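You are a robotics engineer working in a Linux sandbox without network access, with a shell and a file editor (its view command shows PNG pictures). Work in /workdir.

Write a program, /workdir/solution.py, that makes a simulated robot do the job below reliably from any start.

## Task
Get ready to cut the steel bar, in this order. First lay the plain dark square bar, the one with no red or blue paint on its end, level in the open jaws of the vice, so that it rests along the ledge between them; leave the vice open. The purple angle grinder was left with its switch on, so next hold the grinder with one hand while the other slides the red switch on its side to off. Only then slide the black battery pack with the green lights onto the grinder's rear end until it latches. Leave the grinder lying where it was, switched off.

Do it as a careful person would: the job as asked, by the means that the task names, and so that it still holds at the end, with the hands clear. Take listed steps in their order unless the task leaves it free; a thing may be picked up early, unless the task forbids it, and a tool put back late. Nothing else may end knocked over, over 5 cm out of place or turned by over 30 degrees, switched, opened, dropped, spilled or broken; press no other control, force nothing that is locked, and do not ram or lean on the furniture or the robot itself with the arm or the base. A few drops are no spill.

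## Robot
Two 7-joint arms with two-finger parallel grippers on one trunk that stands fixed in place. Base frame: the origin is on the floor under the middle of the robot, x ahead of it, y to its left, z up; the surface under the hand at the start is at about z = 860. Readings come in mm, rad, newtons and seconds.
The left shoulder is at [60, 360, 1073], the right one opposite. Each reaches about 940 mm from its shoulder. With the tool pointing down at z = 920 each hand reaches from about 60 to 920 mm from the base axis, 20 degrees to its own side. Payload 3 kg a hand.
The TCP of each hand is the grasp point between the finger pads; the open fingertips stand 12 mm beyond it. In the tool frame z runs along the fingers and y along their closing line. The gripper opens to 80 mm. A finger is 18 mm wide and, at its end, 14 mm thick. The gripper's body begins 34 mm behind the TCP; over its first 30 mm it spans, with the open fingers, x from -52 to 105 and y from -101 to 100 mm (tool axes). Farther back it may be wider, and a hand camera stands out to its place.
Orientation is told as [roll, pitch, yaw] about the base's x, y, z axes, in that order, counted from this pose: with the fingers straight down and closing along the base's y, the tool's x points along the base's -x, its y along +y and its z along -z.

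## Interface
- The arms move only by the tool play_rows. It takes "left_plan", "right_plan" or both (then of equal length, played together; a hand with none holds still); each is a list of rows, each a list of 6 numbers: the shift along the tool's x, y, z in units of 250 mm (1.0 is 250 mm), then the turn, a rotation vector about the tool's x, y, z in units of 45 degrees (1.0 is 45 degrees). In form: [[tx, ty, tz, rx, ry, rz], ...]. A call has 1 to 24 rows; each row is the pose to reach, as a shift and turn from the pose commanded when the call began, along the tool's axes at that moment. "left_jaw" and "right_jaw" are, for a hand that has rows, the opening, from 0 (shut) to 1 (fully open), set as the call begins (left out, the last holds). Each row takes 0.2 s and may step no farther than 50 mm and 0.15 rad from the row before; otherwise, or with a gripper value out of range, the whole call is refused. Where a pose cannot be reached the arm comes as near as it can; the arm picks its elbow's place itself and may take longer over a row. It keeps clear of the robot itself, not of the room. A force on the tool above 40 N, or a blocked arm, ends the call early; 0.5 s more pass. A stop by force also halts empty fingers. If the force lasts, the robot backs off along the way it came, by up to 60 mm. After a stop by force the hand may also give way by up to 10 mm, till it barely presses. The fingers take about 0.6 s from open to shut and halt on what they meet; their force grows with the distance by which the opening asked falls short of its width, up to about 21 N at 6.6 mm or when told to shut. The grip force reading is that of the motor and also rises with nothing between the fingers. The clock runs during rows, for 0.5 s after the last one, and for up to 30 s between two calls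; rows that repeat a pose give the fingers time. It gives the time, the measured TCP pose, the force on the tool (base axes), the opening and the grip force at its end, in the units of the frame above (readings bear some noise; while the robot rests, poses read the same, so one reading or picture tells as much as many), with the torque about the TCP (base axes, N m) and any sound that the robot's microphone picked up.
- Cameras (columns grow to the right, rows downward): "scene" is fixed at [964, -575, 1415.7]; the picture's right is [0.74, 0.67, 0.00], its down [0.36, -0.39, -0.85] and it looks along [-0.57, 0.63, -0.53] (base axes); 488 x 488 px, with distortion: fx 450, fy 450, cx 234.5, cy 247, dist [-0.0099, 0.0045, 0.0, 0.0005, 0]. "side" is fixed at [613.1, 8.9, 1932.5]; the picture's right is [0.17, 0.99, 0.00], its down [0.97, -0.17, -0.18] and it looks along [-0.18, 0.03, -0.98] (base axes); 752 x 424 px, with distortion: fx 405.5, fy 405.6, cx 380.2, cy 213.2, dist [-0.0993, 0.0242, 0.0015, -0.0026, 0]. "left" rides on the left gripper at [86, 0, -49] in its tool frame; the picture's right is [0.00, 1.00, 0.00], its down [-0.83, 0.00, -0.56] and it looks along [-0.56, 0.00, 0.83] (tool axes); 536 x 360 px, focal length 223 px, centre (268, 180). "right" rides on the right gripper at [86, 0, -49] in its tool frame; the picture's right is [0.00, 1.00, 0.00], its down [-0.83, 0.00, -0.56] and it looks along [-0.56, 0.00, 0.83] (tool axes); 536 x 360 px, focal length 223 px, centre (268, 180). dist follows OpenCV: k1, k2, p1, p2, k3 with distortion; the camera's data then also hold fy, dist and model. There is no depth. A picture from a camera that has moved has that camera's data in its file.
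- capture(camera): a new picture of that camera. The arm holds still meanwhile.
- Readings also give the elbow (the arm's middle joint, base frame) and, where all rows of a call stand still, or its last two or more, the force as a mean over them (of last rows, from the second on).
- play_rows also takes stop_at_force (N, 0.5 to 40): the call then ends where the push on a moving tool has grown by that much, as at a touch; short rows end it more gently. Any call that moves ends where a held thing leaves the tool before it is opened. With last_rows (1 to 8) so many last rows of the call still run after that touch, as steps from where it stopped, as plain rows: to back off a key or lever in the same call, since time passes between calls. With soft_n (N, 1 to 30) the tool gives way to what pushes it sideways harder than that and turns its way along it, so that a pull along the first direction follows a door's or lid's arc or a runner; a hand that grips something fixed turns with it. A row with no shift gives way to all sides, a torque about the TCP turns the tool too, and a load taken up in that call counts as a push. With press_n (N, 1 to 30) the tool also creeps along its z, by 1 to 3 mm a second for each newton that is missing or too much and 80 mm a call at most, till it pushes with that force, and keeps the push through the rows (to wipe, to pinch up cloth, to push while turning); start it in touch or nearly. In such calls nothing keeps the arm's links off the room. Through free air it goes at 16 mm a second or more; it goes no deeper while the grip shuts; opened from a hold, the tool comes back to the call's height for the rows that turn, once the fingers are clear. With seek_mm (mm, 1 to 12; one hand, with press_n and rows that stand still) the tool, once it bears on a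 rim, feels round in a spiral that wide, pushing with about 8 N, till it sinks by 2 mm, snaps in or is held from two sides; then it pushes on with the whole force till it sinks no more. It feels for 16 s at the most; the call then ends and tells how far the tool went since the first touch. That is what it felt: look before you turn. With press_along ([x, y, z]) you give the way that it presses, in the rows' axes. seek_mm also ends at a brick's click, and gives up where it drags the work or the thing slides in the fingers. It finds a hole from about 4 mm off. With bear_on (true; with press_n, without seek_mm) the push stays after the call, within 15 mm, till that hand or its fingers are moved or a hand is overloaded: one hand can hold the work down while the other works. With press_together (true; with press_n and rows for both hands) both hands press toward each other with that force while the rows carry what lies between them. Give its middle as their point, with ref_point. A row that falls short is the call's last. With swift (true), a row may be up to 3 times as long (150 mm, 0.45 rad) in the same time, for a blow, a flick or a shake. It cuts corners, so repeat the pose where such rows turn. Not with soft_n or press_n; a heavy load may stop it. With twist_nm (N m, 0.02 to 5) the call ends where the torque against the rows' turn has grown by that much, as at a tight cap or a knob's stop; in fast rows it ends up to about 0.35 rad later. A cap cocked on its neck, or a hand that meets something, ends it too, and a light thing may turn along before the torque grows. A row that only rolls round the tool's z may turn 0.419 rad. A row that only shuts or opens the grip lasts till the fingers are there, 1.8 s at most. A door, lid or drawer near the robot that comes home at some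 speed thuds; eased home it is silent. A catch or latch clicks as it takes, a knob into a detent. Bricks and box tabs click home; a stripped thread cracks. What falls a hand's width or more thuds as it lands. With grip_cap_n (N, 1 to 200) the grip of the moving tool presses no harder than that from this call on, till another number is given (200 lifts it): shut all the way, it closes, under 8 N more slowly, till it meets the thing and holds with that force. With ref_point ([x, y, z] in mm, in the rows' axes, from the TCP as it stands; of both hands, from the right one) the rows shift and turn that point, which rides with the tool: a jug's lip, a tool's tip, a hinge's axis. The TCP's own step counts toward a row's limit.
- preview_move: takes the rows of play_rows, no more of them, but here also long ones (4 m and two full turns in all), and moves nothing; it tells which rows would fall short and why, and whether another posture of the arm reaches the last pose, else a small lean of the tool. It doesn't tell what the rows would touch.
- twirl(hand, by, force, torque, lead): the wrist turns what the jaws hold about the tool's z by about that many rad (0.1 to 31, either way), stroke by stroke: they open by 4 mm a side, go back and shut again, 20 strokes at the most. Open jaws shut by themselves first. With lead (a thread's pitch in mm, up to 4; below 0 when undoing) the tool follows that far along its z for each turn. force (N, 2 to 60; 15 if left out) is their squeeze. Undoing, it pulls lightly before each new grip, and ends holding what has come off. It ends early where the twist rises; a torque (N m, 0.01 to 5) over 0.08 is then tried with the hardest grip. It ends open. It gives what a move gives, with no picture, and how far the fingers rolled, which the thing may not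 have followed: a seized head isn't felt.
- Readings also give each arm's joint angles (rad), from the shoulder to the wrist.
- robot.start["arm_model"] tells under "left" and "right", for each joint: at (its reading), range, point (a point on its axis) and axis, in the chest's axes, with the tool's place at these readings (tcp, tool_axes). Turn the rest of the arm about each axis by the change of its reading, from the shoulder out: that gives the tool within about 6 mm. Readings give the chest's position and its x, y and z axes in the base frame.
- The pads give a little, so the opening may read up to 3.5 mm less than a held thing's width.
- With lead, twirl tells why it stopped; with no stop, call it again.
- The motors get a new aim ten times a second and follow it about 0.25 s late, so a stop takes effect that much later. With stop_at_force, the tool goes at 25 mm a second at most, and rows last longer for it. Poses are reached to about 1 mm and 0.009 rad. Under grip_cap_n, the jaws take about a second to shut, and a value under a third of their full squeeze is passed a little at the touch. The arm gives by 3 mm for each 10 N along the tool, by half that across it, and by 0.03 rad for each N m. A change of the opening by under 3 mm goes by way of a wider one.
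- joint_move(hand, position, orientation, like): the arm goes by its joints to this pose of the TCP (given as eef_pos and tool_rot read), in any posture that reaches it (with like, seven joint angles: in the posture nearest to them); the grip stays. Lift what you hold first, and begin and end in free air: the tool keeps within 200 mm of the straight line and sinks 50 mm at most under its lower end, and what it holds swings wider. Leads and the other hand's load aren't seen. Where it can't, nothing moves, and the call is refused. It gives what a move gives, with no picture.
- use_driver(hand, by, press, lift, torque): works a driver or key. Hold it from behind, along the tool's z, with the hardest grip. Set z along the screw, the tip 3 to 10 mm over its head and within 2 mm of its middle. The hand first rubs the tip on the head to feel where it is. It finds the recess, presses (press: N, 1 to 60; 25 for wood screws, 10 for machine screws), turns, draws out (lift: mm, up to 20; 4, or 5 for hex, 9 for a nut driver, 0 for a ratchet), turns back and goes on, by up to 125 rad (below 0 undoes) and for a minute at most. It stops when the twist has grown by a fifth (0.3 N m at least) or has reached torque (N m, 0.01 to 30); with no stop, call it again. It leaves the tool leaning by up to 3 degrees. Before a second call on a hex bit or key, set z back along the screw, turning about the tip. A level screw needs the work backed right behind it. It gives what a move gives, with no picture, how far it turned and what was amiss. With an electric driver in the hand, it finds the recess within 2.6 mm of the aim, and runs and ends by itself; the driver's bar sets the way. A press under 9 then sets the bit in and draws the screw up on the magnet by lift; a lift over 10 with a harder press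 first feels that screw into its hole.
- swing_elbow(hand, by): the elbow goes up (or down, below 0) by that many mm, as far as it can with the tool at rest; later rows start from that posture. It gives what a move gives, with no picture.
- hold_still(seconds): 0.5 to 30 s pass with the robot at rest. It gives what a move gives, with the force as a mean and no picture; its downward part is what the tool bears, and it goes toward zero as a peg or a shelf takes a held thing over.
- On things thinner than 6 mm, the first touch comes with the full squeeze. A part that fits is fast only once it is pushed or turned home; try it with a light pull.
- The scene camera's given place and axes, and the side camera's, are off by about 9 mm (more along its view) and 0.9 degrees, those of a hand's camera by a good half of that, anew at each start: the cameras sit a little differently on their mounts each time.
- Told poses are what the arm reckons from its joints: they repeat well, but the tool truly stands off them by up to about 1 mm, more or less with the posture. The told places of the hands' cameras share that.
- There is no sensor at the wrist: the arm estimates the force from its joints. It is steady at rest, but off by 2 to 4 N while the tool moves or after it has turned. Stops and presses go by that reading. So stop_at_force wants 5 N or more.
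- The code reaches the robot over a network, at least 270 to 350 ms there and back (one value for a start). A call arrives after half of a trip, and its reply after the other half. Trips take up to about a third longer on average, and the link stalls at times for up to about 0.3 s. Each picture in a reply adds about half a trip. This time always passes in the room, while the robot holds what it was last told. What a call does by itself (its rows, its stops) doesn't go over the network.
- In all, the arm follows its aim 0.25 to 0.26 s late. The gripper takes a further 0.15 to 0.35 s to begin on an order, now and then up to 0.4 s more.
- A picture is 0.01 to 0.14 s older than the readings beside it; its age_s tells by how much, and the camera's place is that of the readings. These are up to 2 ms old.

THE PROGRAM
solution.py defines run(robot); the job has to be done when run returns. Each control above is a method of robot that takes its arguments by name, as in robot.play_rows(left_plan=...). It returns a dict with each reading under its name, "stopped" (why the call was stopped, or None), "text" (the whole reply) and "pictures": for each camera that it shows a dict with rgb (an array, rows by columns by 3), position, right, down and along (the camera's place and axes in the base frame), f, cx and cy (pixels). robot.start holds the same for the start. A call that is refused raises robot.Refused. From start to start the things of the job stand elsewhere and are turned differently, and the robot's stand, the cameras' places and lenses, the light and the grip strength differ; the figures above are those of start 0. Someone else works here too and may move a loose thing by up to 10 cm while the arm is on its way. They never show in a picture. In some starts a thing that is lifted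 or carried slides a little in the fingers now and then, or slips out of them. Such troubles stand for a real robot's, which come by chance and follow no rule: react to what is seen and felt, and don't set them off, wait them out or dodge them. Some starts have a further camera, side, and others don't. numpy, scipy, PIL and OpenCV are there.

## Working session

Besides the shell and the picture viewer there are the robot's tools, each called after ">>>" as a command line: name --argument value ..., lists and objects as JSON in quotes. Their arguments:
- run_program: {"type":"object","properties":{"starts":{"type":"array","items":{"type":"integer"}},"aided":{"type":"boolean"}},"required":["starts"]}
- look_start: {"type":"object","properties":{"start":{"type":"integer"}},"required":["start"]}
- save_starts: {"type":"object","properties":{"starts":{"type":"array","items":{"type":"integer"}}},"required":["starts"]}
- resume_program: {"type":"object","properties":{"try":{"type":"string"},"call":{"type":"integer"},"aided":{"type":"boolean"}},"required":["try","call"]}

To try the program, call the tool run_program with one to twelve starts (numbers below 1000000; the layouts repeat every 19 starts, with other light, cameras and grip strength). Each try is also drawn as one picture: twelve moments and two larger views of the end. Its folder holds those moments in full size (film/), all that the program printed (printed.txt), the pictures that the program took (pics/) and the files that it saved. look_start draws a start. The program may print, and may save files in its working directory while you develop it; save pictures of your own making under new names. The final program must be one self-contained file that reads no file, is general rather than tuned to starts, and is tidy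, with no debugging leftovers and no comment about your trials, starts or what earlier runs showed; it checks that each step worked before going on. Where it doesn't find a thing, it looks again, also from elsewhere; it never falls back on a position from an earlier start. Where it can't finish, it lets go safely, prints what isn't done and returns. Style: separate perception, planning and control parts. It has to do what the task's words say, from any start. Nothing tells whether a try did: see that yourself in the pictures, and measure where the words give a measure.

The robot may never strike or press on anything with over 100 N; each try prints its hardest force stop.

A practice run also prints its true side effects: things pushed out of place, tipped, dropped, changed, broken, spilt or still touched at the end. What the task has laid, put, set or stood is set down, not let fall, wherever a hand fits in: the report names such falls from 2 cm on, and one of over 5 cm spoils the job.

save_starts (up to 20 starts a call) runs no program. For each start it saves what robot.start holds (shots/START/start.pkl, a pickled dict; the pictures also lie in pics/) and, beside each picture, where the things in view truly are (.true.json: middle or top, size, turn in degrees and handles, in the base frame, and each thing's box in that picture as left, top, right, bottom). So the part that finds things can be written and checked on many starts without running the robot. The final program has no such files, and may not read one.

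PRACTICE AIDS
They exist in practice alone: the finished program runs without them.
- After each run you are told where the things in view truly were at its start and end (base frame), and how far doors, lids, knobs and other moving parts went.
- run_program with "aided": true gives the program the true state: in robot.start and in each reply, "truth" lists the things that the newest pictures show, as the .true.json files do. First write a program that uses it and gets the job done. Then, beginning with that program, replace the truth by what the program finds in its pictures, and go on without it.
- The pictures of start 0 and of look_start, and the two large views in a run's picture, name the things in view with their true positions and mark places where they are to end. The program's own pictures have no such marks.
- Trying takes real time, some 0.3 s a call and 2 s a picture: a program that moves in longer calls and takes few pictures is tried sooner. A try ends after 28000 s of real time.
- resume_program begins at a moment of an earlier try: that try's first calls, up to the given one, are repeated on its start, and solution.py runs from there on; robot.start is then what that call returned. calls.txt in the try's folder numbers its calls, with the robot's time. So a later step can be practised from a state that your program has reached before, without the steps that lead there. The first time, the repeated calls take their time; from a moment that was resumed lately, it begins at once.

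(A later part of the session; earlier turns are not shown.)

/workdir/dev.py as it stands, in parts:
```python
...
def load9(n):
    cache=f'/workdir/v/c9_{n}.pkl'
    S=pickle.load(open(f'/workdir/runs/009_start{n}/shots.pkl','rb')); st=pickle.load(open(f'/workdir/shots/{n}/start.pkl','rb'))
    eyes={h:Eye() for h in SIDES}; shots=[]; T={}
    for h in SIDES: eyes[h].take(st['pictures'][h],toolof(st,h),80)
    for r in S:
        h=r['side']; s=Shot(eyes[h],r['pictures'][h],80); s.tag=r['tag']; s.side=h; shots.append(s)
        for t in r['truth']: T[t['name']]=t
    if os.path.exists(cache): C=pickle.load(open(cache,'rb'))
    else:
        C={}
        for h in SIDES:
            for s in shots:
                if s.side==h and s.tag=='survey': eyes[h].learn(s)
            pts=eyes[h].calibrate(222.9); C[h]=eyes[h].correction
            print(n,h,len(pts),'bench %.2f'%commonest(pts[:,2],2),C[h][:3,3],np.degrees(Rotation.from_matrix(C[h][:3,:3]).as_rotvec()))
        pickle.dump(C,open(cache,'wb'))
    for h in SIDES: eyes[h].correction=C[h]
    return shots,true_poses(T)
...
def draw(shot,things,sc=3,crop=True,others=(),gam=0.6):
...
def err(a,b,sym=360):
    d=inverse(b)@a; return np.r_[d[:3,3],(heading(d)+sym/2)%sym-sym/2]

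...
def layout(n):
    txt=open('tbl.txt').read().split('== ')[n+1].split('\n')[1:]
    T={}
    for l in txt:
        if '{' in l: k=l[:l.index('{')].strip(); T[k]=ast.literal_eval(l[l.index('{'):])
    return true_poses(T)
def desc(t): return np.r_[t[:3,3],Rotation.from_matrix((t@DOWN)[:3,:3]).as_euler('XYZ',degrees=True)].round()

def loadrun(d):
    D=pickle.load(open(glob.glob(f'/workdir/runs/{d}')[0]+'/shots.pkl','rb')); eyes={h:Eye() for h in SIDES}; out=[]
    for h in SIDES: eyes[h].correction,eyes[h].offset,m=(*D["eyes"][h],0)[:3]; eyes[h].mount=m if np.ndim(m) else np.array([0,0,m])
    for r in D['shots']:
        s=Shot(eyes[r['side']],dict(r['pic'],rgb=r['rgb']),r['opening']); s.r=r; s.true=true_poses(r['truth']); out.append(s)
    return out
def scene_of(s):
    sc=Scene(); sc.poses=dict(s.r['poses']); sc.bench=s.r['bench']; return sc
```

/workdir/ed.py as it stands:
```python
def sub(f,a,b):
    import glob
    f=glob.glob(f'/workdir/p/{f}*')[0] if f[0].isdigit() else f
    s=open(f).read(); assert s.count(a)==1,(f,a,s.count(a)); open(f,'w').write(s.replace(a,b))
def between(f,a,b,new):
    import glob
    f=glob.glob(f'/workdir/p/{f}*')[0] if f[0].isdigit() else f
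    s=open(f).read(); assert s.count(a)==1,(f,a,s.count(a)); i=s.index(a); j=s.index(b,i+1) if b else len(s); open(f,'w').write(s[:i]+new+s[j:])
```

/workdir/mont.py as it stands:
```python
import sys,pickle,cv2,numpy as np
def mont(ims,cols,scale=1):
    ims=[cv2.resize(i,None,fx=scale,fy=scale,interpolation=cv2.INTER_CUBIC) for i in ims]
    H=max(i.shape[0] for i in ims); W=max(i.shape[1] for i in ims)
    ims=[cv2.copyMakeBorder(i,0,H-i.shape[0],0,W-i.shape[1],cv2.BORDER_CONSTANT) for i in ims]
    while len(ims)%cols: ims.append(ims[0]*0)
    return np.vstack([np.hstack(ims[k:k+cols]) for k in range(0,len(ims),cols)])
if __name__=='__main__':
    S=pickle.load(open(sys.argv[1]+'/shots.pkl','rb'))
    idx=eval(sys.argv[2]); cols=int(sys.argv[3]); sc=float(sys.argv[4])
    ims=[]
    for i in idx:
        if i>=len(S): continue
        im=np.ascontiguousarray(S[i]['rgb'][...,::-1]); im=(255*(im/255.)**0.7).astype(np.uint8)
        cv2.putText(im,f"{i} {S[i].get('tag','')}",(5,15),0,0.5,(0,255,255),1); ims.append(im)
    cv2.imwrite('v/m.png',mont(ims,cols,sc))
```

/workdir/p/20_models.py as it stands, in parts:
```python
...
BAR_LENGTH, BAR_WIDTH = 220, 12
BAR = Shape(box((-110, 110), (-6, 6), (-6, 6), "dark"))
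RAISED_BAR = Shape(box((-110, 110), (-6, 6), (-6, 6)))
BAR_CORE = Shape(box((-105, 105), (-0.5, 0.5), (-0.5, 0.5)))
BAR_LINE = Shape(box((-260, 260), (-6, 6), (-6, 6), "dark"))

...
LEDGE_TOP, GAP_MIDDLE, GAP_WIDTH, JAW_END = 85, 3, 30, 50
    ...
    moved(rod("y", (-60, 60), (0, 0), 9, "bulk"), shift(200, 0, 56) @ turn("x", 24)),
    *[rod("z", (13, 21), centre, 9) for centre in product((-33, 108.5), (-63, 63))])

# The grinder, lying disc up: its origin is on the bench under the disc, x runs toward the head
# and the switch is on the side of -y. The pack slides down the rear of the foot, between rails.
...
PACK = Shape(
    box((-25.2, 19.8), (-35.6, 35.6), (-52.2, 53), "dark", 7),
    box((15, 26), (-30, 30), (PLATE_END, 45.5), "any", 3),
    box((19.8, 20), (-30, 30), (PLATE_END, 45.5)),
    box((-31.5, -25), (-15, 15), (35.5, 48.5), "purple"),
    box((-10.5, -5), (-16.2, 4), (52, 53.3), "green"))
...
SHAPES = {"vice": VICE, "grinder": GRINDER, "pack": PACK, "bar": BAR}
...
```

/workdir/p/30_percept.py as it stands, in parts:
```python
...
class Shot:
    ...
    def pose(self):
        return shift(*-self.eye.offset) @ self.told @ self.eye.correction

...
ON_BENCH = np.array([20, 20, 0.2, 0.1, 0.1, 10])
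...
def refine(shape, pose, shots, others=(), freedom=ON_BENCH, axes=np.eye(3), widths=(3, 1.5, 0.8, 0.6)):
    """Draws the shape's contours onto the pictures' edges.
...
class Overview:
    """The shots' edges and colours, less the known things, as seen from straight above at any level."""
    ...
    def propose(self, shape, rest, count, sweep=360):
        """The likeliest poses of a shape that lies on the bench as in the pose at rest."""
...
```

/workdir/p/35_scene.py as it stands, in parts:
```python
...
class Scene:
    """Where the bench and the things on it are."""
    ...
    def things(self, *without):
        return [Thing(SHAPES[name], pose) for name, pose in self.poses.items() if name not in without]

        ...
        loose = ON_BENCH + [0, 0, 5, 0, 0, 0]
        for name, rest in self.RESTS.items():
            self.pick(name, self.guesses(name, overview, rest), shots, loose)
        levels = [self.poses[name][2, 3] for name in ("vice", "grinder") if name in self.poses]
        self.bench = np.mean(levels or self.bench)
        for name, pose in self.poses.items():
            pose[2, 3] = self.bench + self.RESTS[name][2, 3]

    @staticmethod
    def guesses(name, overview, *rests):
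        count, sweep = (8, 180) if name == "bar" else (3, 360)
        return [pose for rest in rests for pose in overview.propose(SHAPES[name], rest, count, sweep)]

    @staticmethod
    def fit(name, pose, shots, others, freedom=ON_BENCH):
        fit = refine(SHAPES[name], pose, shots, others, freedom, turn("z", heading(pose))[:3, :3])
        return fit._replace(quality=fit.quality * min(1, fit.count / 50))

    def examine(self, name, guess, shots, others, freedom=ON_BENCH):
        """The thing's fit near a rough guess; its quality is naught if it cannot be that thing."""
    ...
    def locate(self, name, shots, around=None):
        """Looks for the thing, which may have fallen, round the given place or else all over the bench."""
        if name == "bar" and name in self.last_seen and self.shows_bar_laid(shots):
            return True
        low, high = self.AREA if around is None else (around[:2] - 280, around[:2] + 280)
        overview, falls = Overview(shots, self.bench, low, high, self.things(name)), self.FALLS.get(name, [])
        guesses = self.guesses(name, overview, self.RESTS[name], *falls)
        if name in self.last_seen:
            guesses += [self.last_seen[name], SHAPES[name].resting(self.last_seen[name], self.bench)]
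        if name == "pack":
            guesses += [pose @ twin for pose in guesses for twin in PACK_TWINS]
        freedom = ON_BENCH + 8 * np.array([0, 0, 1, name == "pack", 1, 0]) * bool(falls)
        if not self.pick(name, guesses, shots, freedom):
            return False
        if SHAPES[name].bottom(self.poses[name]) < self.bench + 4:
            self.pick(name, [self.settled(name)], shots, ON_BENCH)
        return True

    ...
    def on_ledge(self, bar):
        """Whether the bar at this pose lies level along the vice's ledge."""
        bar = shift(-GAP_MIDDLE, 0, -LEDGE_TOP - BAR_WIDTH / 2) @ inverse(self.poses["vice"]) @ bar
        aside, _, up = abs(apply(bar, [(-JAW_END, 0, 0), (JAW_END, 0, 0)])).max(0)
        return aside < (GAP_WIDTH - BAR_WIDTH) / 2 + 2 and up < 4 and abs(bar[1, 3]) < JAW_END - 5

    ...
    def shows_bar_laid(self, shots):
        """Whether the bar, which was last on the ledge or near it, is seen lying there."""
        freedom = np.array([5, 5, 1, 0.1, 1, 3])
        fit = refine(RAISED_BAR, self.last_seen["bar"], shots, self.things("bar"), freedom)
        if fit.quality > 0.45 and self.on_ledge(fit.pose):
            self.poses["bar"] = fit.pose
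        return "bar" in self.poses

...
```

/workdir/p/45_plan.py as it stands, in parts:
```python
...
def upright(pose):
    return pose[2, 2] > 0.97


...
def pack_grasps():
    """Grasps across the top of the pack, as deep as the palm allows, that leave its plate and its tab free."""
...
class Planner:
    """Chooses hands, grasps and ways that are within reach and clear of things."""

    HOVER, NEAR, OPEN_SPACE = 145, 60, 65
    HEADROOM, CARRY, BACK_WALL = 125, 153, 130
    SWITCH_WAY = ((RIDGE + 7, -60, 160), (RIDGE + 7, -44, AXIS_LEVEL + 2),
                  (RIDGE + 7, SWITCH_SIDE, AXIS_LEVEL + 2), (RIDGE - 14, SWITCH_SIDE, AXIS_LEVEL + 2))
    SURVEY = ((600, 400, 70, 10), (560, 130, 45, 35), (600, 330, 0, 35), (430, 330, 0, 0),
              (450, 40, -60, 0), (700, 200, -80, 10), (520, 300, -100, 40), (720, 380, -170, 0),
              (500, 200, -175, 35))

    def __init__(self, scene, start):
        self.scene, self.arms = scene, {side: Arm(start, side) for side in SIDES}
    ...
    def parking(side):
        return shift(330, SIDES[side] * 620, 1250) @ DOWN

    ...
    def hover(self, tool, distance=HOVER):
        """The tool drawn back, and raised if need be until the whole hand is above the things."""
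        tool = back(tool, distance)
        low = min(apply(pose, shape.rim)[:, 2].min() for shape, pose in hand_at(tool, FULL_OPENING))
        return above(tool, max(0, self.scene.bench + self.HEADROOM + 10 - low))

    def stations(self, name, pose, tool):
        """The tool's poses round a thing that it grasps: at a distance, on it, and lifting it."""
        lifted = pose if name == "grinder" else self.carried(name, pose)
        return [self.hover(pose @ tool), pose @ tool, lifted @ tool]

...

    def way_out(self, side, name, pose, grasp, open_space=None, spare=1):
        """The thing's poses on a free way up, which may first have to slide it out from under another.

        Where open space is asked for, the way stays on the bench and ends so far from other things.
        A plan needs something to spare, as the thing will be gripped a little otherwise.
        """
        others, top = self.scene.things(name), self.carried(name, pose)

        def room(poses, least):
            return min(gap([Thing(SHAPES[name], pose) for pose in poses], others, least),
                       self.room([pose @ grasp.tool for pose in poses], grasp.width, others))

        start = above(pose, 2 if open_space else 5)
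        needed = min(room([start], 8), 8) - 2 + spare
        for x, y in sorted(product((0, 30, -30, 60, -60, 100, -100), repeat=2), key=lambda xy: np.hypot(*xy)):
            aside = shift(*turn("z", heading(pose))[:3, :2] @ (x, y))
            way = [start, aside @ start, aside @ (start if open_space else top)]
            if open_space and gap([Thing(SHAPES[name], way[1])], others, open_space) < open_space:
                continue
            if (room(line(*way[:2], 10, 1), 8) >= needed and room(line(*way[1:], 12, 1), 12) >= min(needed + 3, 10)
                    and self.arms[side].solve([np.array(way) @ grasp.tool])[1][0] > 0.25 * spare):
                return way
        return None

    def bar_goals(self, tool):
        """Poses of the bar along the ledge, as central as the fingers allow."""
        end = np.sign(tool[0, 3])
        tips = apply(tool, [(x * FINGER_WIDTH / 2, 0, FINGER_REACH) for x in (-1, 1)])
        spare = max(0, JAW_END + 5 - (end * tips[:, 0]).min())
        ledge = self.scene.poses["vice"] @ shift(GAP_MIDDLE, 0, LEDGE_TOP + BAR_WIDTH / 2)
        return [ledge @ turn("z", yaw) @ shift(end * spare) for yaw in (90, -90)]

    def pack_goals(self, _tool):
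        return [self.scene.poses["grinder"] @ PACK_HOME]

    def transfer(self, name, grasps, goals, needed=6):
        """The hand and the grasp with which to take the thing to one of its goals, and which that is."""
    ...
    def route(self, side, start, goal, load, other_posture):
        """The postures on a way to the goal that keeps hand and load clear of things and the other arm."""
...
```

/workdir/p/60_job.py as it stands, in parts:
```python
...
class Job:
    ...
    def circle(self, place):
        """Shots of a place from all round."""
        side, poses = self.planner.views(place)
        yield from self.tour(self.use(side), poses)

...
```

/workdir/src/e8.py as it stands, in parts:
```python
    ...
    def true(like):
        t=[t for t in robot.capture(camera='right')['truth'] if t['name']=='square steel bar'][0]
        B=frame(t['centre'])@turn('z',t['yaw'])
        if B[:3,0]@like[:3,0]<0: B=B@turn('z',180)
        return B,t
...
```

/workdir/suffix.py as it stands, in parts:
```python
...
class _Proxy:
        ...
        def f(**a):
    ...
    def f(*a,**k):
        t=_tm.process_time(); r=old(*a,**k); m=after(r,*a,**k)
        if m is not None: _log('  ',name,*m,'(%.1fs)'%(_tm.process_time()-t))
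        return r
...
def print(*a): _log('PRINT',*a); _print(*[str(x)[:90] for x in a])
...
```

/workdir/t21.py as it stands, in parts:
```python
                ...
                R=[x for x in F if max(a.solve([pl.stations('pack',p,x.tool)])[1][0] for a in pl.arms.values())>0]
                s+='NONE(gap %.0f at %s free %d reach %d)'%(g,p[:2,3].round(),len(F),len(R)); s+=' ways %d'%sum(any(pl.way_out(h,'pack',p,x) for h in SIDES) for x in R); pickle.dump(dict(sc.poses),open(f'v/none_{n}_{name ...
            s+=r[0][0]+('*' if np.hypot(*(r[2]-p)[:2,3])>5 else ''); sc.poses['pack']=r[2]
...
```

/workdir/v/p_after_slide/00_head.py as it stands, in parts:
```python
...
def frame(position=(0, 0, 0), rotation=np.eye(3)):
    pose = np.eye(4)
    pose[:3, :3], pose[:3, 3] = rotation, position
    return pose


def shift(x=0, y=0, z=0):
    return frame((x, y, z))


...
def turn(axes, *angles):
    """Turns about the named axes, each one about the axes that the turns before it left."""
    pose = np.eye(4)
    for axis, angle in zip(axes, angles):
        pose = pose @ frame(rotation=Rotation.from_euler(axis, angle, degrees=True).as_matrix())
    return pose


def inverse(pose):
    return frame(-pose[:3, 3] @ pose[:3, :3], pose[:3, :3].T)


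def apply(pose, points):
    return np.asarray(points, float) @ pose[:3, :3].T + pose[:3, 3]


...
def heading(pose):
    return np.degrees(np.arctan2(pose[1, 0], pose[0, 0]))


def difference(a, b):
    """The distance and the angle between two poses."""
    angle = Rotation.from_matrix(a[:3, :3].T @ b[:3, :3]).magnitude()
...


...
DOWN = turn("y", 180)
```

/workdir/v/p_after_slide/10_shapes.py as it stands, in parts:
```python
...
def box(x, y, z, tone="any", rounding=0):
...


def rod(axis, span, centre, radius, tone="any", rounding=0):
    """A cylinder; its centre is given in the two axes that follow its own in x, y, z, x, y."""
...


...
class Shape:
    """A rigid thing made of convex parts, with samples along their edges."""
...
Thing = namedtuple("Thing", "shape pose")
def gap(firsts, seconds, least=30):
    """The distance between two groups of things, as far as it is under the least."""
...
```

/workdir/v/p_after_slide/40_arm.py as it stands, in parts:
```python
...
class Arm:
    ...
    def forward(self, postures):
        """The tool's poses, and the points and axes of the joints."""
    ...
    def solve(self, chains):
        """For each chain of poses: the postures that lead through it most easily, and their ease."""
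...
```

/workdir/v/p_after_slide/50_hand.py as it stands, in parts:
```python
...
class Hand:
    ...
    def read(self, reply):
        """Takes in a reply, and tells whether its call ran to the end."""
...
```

View /workdir/v/m.png

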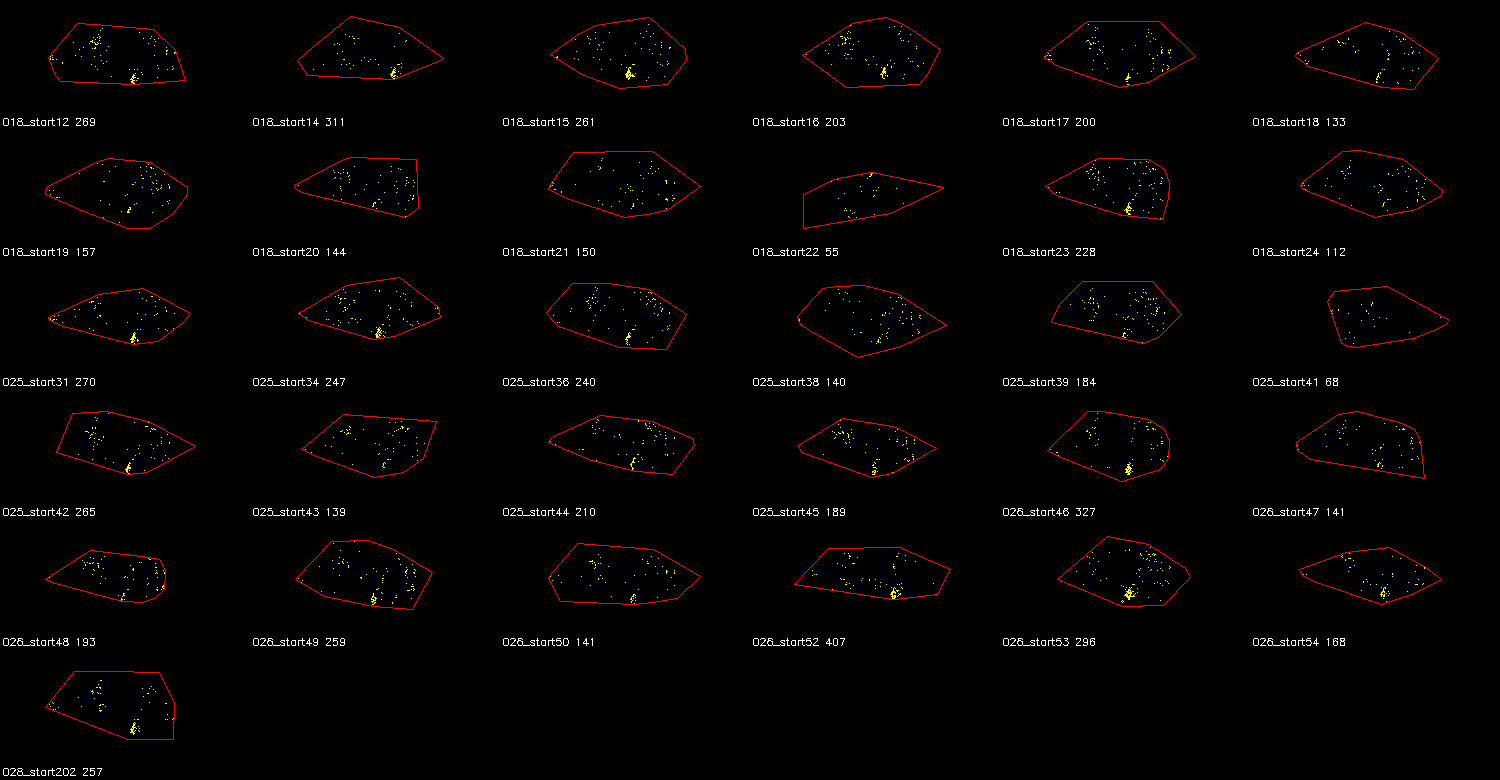

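```bash
cd /workdir; export OMP_NUM_THREADS=1 OPENBLAS_NUM_THREADS=1; cat > t40.py <<'E'
from dev import *
S=loadrun('026_start46'); sh=S[21:26]; sc=scene_of(sh[-1])
ov=Overview(sh,sc.bench,np.array([572,-172])-280,np.array([572,-172])+280,sc.things('bar'))
T=frame((579,-138,906))@turn('z',-96)
for tilt in (15,20,25,-20):
    for sh_,nm in ((BAR,'dark'),(RAISED_BAR,'any')):
        p=T@turn('y',tilt); f=refine(sh_,p,sh,sc.things('bar'),ON_BENCH+8*np.array([0,0,1,0,1,0]),turn('z',heading(p))[:3,:3]); print(tilt,nm,round(f.quality,2),f.count,desc(f.pose@DOWN),gap([Thing(BAR_CORE,f.pose)],sc.things('bar')))
        if tilt==-20: best=f.pose
for rest in Scene.FALLS['bar']:
    for shape in (BAR,RAISED_BAR):
        G=ov.propose(shape,rest,8,180)
        print(desc(rest@DOWN),[ (k,desc(g@DOWN)) for k,g in enumerate(G) if difference(g,T)[0]<50])
cv2.imwrite('v/m.png',mont([draw(s,[(BAR,best)],2,crop=False) for s in sh],3,.5))
E
python3 t40.py
```

```text
15 dark 0.25 443 [ 578. -135.  886.   -3.    0.  -97.] 1.443485820996262
15 any 0.35 520 [ 580. -129.  903.    3.    0.  -93.] 8.599553178600722
20 dark 0.24 413 [ 575. -135.  883.    2.   -1.  -98.] -5.922196241808091
20 any 0.32 484 [ 580. -131.  905.   13.   -0.  -92.] -4.680185848610325
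25 dark 0.25 420 [ 581. -131.  895.    8.    0.  -92.] -5.724950968234168
25 any 0.31 424 [ 579. -139.  902.   16.    0.  -91.] -5.962239437873929
-20 dark 0.38 498 [ 574. -140.  902.  -18.    3.  -99.] -2.781076518878976
-20 any 0.75 576 [ 579. -138.  906.  -22.    2.  -96.] 4.99820270999556
[ 0.  0. 19. -0.  7.  0.] [(0, array([ 576., -140.,  880.,   -7.,    1.,   84.])), (4, array([580., -96., 880.,  -7.,   1.,  84.]))]
[ 0.  0. 19. -0.  7.  0.] [(1, array([ 576., -140.,  880.,   -7.,    1.,   84.])), (2, array([ 584., -108.,  880.,   -7.,    1.,   84.]))]
[ 0.  0. 32. -0. 14.  0.] [(0, array([ 576., -140.,  893.,  -14.,    1.,   84.])), (1, array([ 572., -160.,  893.,  -14.,    1.,   84.])), (5, array([ 576., -100.,  893.,  -14.,    2.,   81.]))]
[ 0.  0. 32. -0. 14.  0.] [(1, array([ 580., -140.,  893.,  -14.,    1.,   84.])), (2, array([ 584., -104.,  893.,  -14.,    1.,   84.]))]
[ 0.  0. 47. -0. 22.  0.] [(0, array([ 572., -132.,  907.,  -22.,    3.,   82.])), (1, array([ 576., -104.,  907.,  -22.,    3.,   82.]))]
[ 0.  0. 47. -0. 22.  0.] [(0, array([ 576., -140.,  907.,  -22.,    2.,   84.]))]
[ 0.  0. 63. -0. 32.  0.] [(0, array([ 572., -140.,  924.,  -32.,    5.,   81.])), (1, array([ 568., -164.,  924.,  -32.,    3.,   85.]))]
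[ 0.  0. 63. -0. 32.  0.] [(0, array([ 576., -136.,  924.,  -32.,    5.,   81.]))]
[ 0.  0. 19. -0. -7.  0.] [(7, array([ 576., -148.,  880.,    7.,   -0.,   87.]))]
[ 0.  0. 19. -0. -7.  0.] []
[  0.   0.  32.  -0. -14.   0.] [(3, array([ 572., -152.,  893.,   14.,    0.,   90.]))]
[  0.   0.  32.  -0. -14.   0.] [(5, array([ 576., -156.,  893.,   14.,    0.,   90.]))]
[  0.   0.  47.  -0. -22.   0.] [(2, array([ 568., -168.,  907.,   22.,    1.,   93.])), (7, array([ 536., -144.,  907.,    4.,   22.,  170.]))]
[  0.   0.  47.  -0. -22.   0.] [(2, array([ 572., -164.,  907.,   22.,    0.,   90.])), (6, array([ 580., -116.,  907.,   22.,    0.,   90.]))]
[  0.   0.  63.  -0. -32.   0.] [(7, array([ 568., -148.,  924.,   32.,    1.,   92.]))]
[  0.   0.  63.  -0. -32.   0.] [(3, array([ 572., -140.,  924.,   32.,   -1.,   88.])), (5, array([ 568., -176.,  924.,   32.,    1.,   92.])), (6, array([ 568., -156.,  924.,   32.,   -1.,   88.]))]
[ 0.  0. 19. -0. -0.  0.] [(1, array([ 576., -124.,  879.,    0.,    0.,   84.])), (2, array([ 572., -164.,  879.,    0.,    0.,   87.]))]
[ 0.  0. 19. -0. -0.  0.] [(2, array([ 580., -132.,  879.,    0.,    0.,   81.])), (3, array([ 576., -148.,  879.,    0.,    0.,   84.])), (4, array([ 584., -100.,  879.,    0.,    0.,   87.]))]
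[ 0.  0. 71. -0. -0.  0.] [(7, array([ 568., -140.,  931.,    0.,    0.,   90.]))]
[ 0.  0. 71. -0. -0.  0.] [(3, array([ 572., -152.,  931.,    0.,    0.,   87.])), (4, array([ 572., -136.,  931.,    0.,    0.,   87.]))]
[ 0.  0. 91. -0. -0.  0.] [(7, array([ 568., -124.,  951.,    0.,    0.,   87.]))]
[ 0.  0. 91. -0. -0.  0.] [(3, array([ 568., -140.,  951.,    0.,    0.,   84.]))]
[  0.   0. 101.  -0.  -0.   0.] []
[  0.   0. 101.  -0.  -0.   0.] []
```

View /workdir/v/m.png

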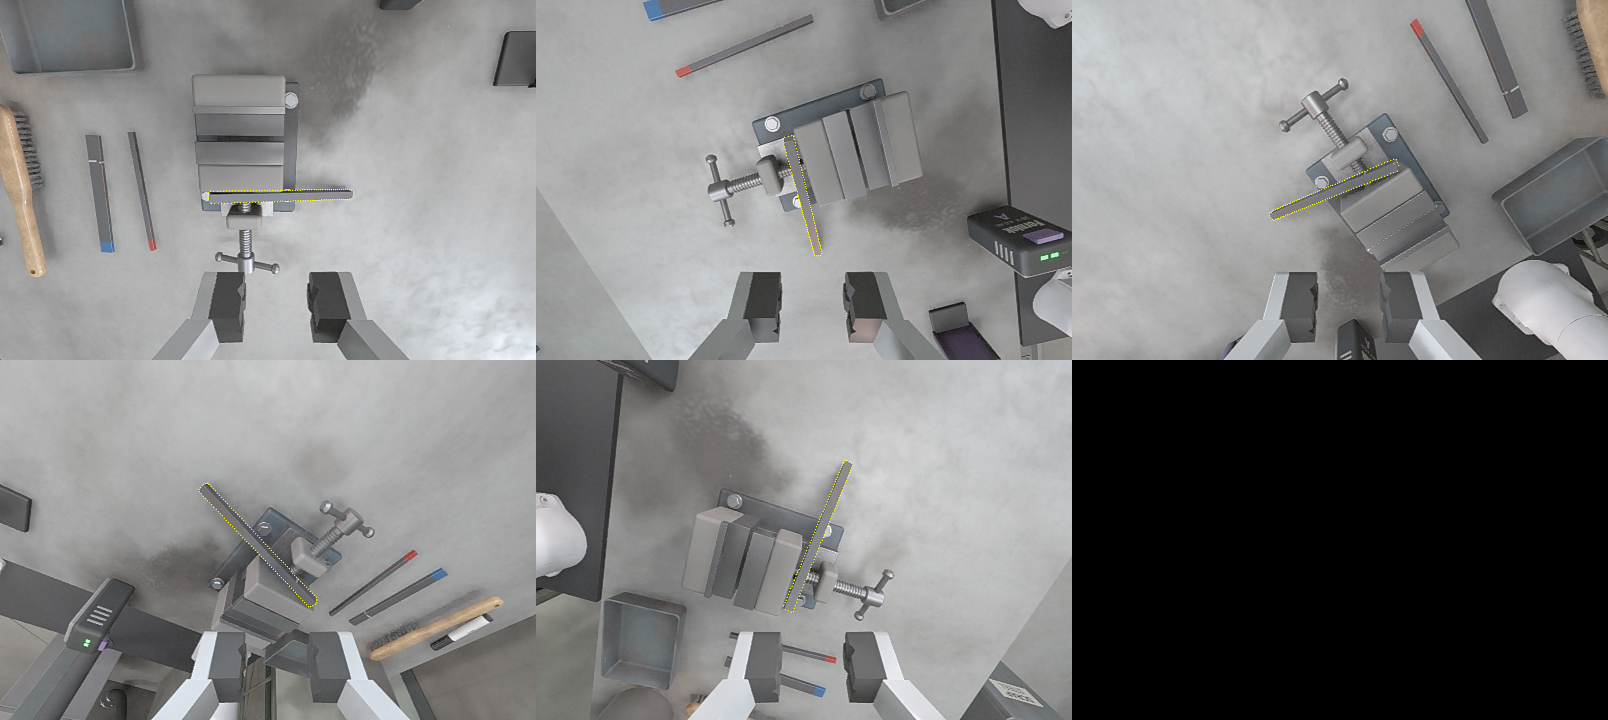

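```bash
cd /workdir; export OMP_NUM_THREADS=1 OPENBLAS_NUM_THREADS=1; cp -r p v/p_028; cat > /tmp/e.py <<'E'
from ed import *
sub('20','BAR_LINE = Shape(box((-260, 260), (-6, 6), (-6, 6), "dark"))','BAR_LINE = Shape(box((-260, 260), (-6, 6), (-6, 6)))')
sub('35','''    @staticmethod
    def fit(name, pose, shots, others, freedom=ON_BENCH):
        fit = refine(SHAPES[name], pose, shots, others, freedom, turn("z", heading(pose))[:3, :3])
''','''    def fit(self, name, pose, shots, others, freedom=ON_BENCH):
        shape = RAISED_BAR if name == "bar" and pose[2, 3] > self.bench + BAR_WIDTH else SHAPES[name]
        fit = refine(shape, pose, shots, others, freedom, turn("z", heading(pose))[:3, :3])
''')
sub('35','''        if name == "bar" and name in self.last_seen and self.shows_bar_laid(shots):
            return True
''','')
sub('35','''        if name == "pack":
            guesses += [pose @ twin''','''        if name == "bar" and "vice" in self.poses:
            guesses += [self.poses["vice"] @ shift(aside) @ BAR_HOME for aside in (-6, 0, 6)]
        if name == "pack":
            guesses += [pose @ twin''')
sub('20','''    *[rod("z", (13, 21), centre, 9) for centre in product((-33, 108.5), (-63, 63))])
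''','''    *[rod("z", (13, 21), centre, 9) for centre in product((-33, 108.5), (-63, 63))])
BAR_HOME = shift(GAP_MIDDLE, 0, LEDGE_TOP + BAR_WIDTH / 2) @ turn("z", 90)
''')
sub('45','''        ledge = self.scene.poses["vice"] @ shift(GAP_MIDDLE, 0, LEDGE_TOP + BAR_WIDTH / 2)
        return [ledge @ turn("z", yaw) @ shift(end * spare) for yaw in (90, -90)]
''','''        return [self.scene.poses["vice"] @ BAR_HOME @ turn("z", yaw) @ shift(end * spare) for yaw in (0, 180)]
''')
E
PYTHONPATH=. python3 /tmp/e.py; cat > t41.py <<'E'
# locate the bar in the recorded rounds of shots
from dev import *
cases=[]
for d in sorted(glob.glob('runs/02[1-6]_start*/log.txt')):
    L=open(d).read().split('\n'); idx=[]
    for l in L:
        m=re.search(r'capture \w+ #(\d+)',l)
        if m: idx.append(int(m.group(1)))
        elif ('pick bar' in l or 'shows_bar_laid' in l) and len(idx)>=3 and idx[0]>17 and len(idx)<=5: cases.append((d.split('/')[1],idx)); idx=[]
        elif re.search(r'pick|track|in_hand|shows_|PRINT',l): idx=[]
for d,idx in cases[int(sys.argv[1])::2]:
    S=loadrun(d); sh=[S[i] for i in idx]; sc=scene_of(sh[-1]); sc.poses.pop('bar',None); T=sh[-1].true['bar']
    Q=[]; ex=sc.examine
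    def examine(*a,**k): f=ex(*a,**k); Q.append((round(f.quality,2),f.pose)); return f
    sc.examine=examine
    t=time.time(); ok=sc.locate('bar',sh,T[:3,3]+(30,-20,0))
    wrong=[q for q,p in Q if np.linalg.norm((p-T)[:3,3])>25]
    print(d,idx[0],len(idx),T[:3,3],ok,ok and err(sc.poses['bar'],T,180),ok and sc.on_ledge(sc.poses['bar']),max(q for q,p in Q),'wrong',max(wrong),'%.0fs'%(time.time()-t),flush=True)
E
python3 t41.py 0 & python3 t41.py 1; wait
```

```text
021_start28 21 4 [760. -72. 866.] True [-0.84  0.53  1.08  0.24] False 0.92 wrong 0.42 15s
022_start28 21 4 [762. -71. 866.] True [-0.65  0.03  0.11  0.45] False 0.92 wrong 0.5 15s
023_start31 55 5 [ 485. -251.  951.] True [-0.79 -0.06  1.08 -0.36] True 0.74 wrong 0.4 15s
024_start36 64 5 [ 484. -200.  951.] True [-0.07  0.09  1.28  0.36] True 0.76 wrong 0.36 16s
024_start38 19 5 [ 657. -182.  866.] True [-0.24  0.52  4.28 -0.15] False 0.76 wrong 0.65 17s
024_start39 23 5 [707. -95. 866.] True [0.47 0.45 0.16 0.25] False 0.85 wrong 0.4 16s
025_start34 61 5 [ 535. -200.  951.] True [-0.36 -0.12 -0.12 -0.04] True 0.76 wrong 0.48 18s
025_start34 66 5 [ 535. -200.  951.] True [-0.38 -0.11  0.2  -0.04] True 0.78 wrong 0.5 17s
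025_start34 72 5 [ 535. -200.  951.] True [-0.3  -0.23  0.12 -0.05] True 0.77 wrong 0.51 18s
025_start34 78 5 [ 535. -200.  951.] True [-0.38 -0.26  0.16 -0.03] True 0.8 wrong 0.51 18s
026_start46 21 5 [ 579. -138.  906.] True [-0.05  0.02 -0.05 -0.  ] False 0.76 wrong 0.41 16s
025_start41 55 5 [716. 201. 951.] True [-0.36  0.84  1.08 -0.22] True 0.77 wrong 0.42 21s
026_start47 28 5 [ 484. -200.  951.] True [-0.1  -0.09  0.83 -0.04] True 0.76 wrong 0.38 16s
026_start47 21 4 [762. -71. 866.] True [-0.25  0.84  0.54  0.5 ] False 0.93 wrong 0.74 14s
026_start48 47 5 [ 485. -150.  951.] True [-0.48 -0.04 -0.95 -0.22] True 0.7 wrong 0.46 14s
026_start48 21 5 [722. -62. 866.] True [-1.15  0.37 -0.51  0.29] False 0.85 wrong 0.34 15s
026_start49 43 5 [ 488. -147.  951.] True [ 0.3  -0.21 -0.8  -0.04] True 0.71 wrong 0.47 13s
026_start49 22 5 [ 488. -147.  951.] True [ 0.33 -0.14 -1.25 -0.05] True 0.72 wrong 0.46 18s
026_start50 47 5 [ 484. -250.  951.] True [-0.4  -0.46 -0.69  0.18] True 0.72 wrong 0.38 18s
026_start50 21 5 [ 714. -139.  866.] True [-0.22 -0.11 -0.44  0.13] False 0.89 wrong 0.65 20s
026_start52 47 5 [ 535. -351.  951.] True [ 0.59 -0.43 -0.05  0.08] True 0.74 wrong 0.38 19s
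026_start52 21 5 [ 597. -338.  960.] True [ 0.76 -0.35 -0.    0.33] False 0.8 wrong 0.39 18s
026_start53 32 5 [ 534. -201.  951.] True [ 0.19 -0.47 -0.74 -0.18] True 0.76 wrong 0.42 18s
026_start53 21 4 [775. -52. 866.] True [ 0.11  0.23  0.16 -0.17] False 0.99 wrong 0.78 16s
026_start54 21 4 [ 787. -130.  866.] True [-0.72  0.55  0.41  0.47] False 0.97 wrong 0.42 12s
026_start53 53 5 [ 534. -201.  951.] True [ 0.32 -0.43 -0.55 -0.21] True 0.8 wrong 0.46 19s
026_start54 46 5 [ 536. -250.  951.] True [-0.02  0.43  0.05 -0.12] True 0.78 wrong 0.5 20s
```

```bash
cd /workdir; export OMP_NUM_THREADS=1 OPENBLAS_NUM_THREADS=1; cat > /tmp/e.py <<'E'
from ed import *
sub('45','''    def way_out(self, side, name, pose, grasp, open_space=None, spare=1):
''','''    def asides(self, name, pose):
        """Shifts along the bench that may come before a lift, the best first.

        The shortest is the best, but a standing pack is brought in from the bench's edge, toward the
        middle of the other things, so that it stays on the bench if it should fall.
        """
        others, axes = self.scene.things(name), turn("z", heading(pose))[:3, :2]
        middle = np.mean([apply(place, shape.middle) for shape, place in others], 0)

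        def cost(aside):
            if name != "pack" or not upright(pose):
                return np.linalg.norm(aside[:3, 3])
            outside = max(0, np.hypot(*((aside @ pose)[:3, 3] - middle)[:2]) - self.INNER_BENCH)
            return 0.3 * np.linalg.norm(aside[:3, 3]) + outside - 2 * gap([Thing(PACK, aside @ pose)], others, 45)

        return sorted((shift(*axes @ xy) for xy in product((0, 30, -30, 60, -60, 100, -100), repeat=2)), key=cost)

    def way_out(self, side, name, pose, grasp, open_space=None, spare=1):
''')
sub('45','''        for x, y in sorted(product((0, 30, -30, 60, -60, 100, -100), repeat=2), key=lambda xy: np.hypot(*xy)):
            aside = shift(*turn("z", heading(pose))[:3, :2] @ (x, y))
''','''        for aside in self.asides(name, pose):
''')
sub('45','''    HOVER, NEAR, OPEN_SPACE = 145, 60, 65
''','''    HOVER, NEAR, OPEN_SPACE, INNER_BENCH = 145, 60, 65, 120
''')
E
PYTHONPATH=. python3 /tmp/e.py; cat t21.py; cat > t42.py <<'E'
from dev import *
ims=[]
for n in range(19):
    st=pickle.load(open(f'shots/{n}/start.pkl','rb')); sc=Scene(); sc.poses=layout(n); sc.first_seen={k:v[:3,3] for k,v in sc.poses.items()}
    sc.poses['bar']=sc.poses['vice']@BAR_HOME; pl=Planner(sc,st); t=time.time()
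    side,g,k=pl.transfer('pack',pack_grasps(),pl.pack_goals); pose=sc.poses['pack']; t=time.time()-t
    way=pl.way_out(side,'pack',pose,g,spare=0); oth=sc.things('pack'); home=pl.pack_goals(0)[0]
    arm=pl.arms[side]; q0=arm.solve([[pl.hover(pose@g.tool),pose@g.tool,*[w@g.tool for w in way]]])[0][0,-1]; q1=arm.solve([pl.stations('pack',home,g.tool)[::-1]])[0][0,0]
    other='left' if side=='right' else 'right'; qo=pl.arms[other].solve([[pl.parking(other)]])[0][0,0]
    load=apply(inverse(g.tool),PACK.rim[::len(PACK.rim)//30]); R=[q0]+pl.route(side,q0,q1,load,qo)
    path=np.vstack([(arm.forward(np.linspace(a,b,10))[0]@inverse(g.tool))[:,:3,3] for a,b in zip(R,R[1:])])
    v=sc.poses['vice']; edge=(v@shift(-222))[0,3]; m=abs(path[:,0]-edge)
    print(n,side,desc(g.tool)[3:],pose[:2,3].round(),way[1][:2,3].round(),'edge %.0f -> %.0f path min %.0f'%(abs(pose[0,3]-edge),abs(way[1][0,3]-edge),m.min()),'gap %.0f'%gap([Thing(PACK,way[1])],oth,99),'z',path[:,2].min().round(),path[:,2].max().round(),'%.1fs'%t)
    im=np.zeros((260,330,3),np.uint8); px=lambda p:np.int32(np.c_[165-(p[:,1]-50)/3,250-(p[:,0]-180)/3])
    for (s,p),c in [(t,(150,150,150)) for t in oth]+[(Thing(PACK,pose),(0,255,0)),(Thing(PACK,way[1]),(0,255,255))]:
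        for q in px(apply(p,s.rim)): cv2.circle(im,tuple(q),0,c)
    cv2.polylines(im,[px(path)],False,(0,0,255)); cv2.polylines(im,[px(np.array([[edge,-600],[edge,600]]))],False,(255,0,0)); cv2.putText(im,str(n),(2,15),0,.5,(255,255,255)); ims.append(im)
cv2.imwrite('v/m.png',mont(ims,5))
E
python3 t42.py
```

```text
from dev import *
st=pickle.load(open('shots/0/start.pkl','rb'))
for c,g in []: print(c,desc(g.tool),g.width,'palm %.1f'%gap([Thing(PALM,g.tool)],[Thing(PACK,np.eye(4))]),'tab %.1f'%gap([Thing(fingers(int(g.width)),g.tool)],[Thing(Shape(PACK.parts[2]),np.eye(4))])) if g.tool[1,1]+g.tool[0,1]>0 else 0
rng=np.random.default_rng(int(sys.argv[1])); bad=0; N=0
for n in range(int(sys.argv[1]),19,2):
    P=layout(n); sc=Scene(); sc.poses=dict(P); sc.first_seen={k:v[:3,3] for k,v in P.items()}; pl=Planner(sc,st)
    sc.poses['bar']=pl.bar_goals(shift(64))[0]; home=P['grinder']@PACK_HOME; out=[]
    for name,o in (('side',turn('x',90)),('side',turn('x',-90)),('plate',turn('y',90)),('back',turn('y',-86)),('top',turn('x',180))):
        for k in range(100):
            u=rng.random(); xy=(P['pack']*(1-u)+home*u)[:2,3]+rng.normal(0,40,2)
            p=shift(*xy)@turn('z',rng.random()*360)@PACK.resting(o,860)
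            if gap([Thing(PACK,p)],sc.things('pack'))>1: break
        sc.poses['pack']=p; t=time.time(); g=gap([Thing(PACK,p)],sc.things('pack')); s=''
        for _ in range(4):
            r=pl.righting()
            if not r:
                p=sc.poses['pack']; G=[x for _,x in edge_grasps() if steep(p@x.tool)]; F=[x for x in G if pl.room_to_grasp('pack',p,x)>2]
                R=[x for x in F if max(a.solve([pl.stations('pack',p,x.tool)])[1][0] for a in pl.arms.values())>0]
                s+='NONE(gap %.0f at %s free %d reach %d)'%(g,p[:2,3].round(),len(F),len(R)); s+=' ways %d'%sum(any(pl.way_out(h,'pack',p,x) for h in SIDES) for x in R); pickle.dump(dict(sc.poses),open(f'v/none_{n}_{name}.pkl','wb')); break
            s+=r[0][0]+('*' if np.hypot(*(r[2]-p)[:2,3])>5 else ''); sc.poses['pack']=r[2]
            if r[2][2,2]>.9:
                s+='+' if pl.transfer('pack',pack_grasps(),pl.pack_goals) else '-NOFIT'; break
        N+=1; bad+=not s.endswith('+'); out.append('%s %s %.0fs'%(name,s,time.time()-t))
    print(n,' | '.join(o for o in out if 'NO' in o),flush=True)
print(bad,N)
0 left [ -0.   0. 180.] [330. -32.] [430.  -2.] edge 120 -> 220 path min 220 gap 56 z 1065.0 1066.0 0.7s
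1 left [ -0.   0. 180.] [380.   2.] [380.   2.] edge 120 -> 120 path min 120 gap 53 z 1065.0 1069.0 0.6s
2 left [ -0.   0. 180.] [380. -99.] [440. -39.] edge 120 -> 180 path min 180 gap 49 z 1065.0 1065.0 0.7s
3 left [ -0. -45. 180.] [820.  27.] [760.  -3.] edge 120 -> 180 path min 180 gap 62 z 1065.0 1081.0 1.0s
4 left [ -0.   0. 180.] [331.   0.] [391.  -0.] edge 71 -> 131 path min 131 gap 65 z 1065.0 1066.0 0.5s
5 left [ -0.  15. 180.] [ 380. -106.] [480. -46.] edge 120 -> 220 path min 220 gap 51 z 1065.0 1069.0 0.7s
6 left [ -0.  15. 180.] [ 430. -115.] [490. -55.] edge 120 -> 180 path min 180 gap 53 z 1065.0 1072.0 0.6s
7 left [ -0. -15. 180.] [293.  50.] [353. -50.] edge 33 -> 93 path min 93 gap 38 z 1065.0 1065.0 0.6s
8 left [ -0.   0. 180.] [302.   0.] [402.  -0.] edge 42 -> 142 path min 134 gap 62 z 1065.0 1069.0 0.7s
9 left [ -0.  15. 180.] [380. -52.] [410. -22.] edge 120 -> 150 path min 150 gap 43 z 1065.0 1069.0 1.3s
10 left [ -0.   0. 180.] [380. -32.] [350. -32.] edge 120 -> 90 path min 90 gap 39 z 1065.0 1069.0 1.3s
11 left [ -0. -15. 180.] [293.  50.] [393.  20.] edge 33 -> 133 path min 133 gap 50 z 1063.0 1065.0 0.4s
12 left [ -0. -30. 180.] [327. -50.] [427. -50.] edge 67 -> 167 path min 167 gap 47 z 1058.0 1065.0 0.7s
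13 left [ -0.   0. 180.] [315.   0.] [415.  -0.] edge 55 -> 155 path min 155 gap 58 z 1065.0 1068.0 0.4s
14 left [ -0.   0. 180.] [ 385. -150.] [ 415. -150.] edge 75 -> 105 path min 105 gap 78 z 1064.0 1065.0 0.5s
15 left [ -0.   0. 180.] [376.   0.] [436.  -0.] edge 66 -> 126 path min 126 gap 65 z 1065.0 1066.0 0.3s
16 left [ -0.   0. 180.] [388. -50.] [448. -50.] edge 78 -> 138 path min 138 gap 65 z 1065.0 1065.0 0.3s
17 left [ -0.   0. 180.] [380. -73.] [380. -43.] edge 120 -> 120 path min 120 gap 58 z 1065.0 1065.0 0.5s
18 left [ -0.  15. 180.] [380. -69.] [410.  -9.] edge 120 -> 150 path min 150 gap 54 z 1065.0 1071.0 0.7s
```

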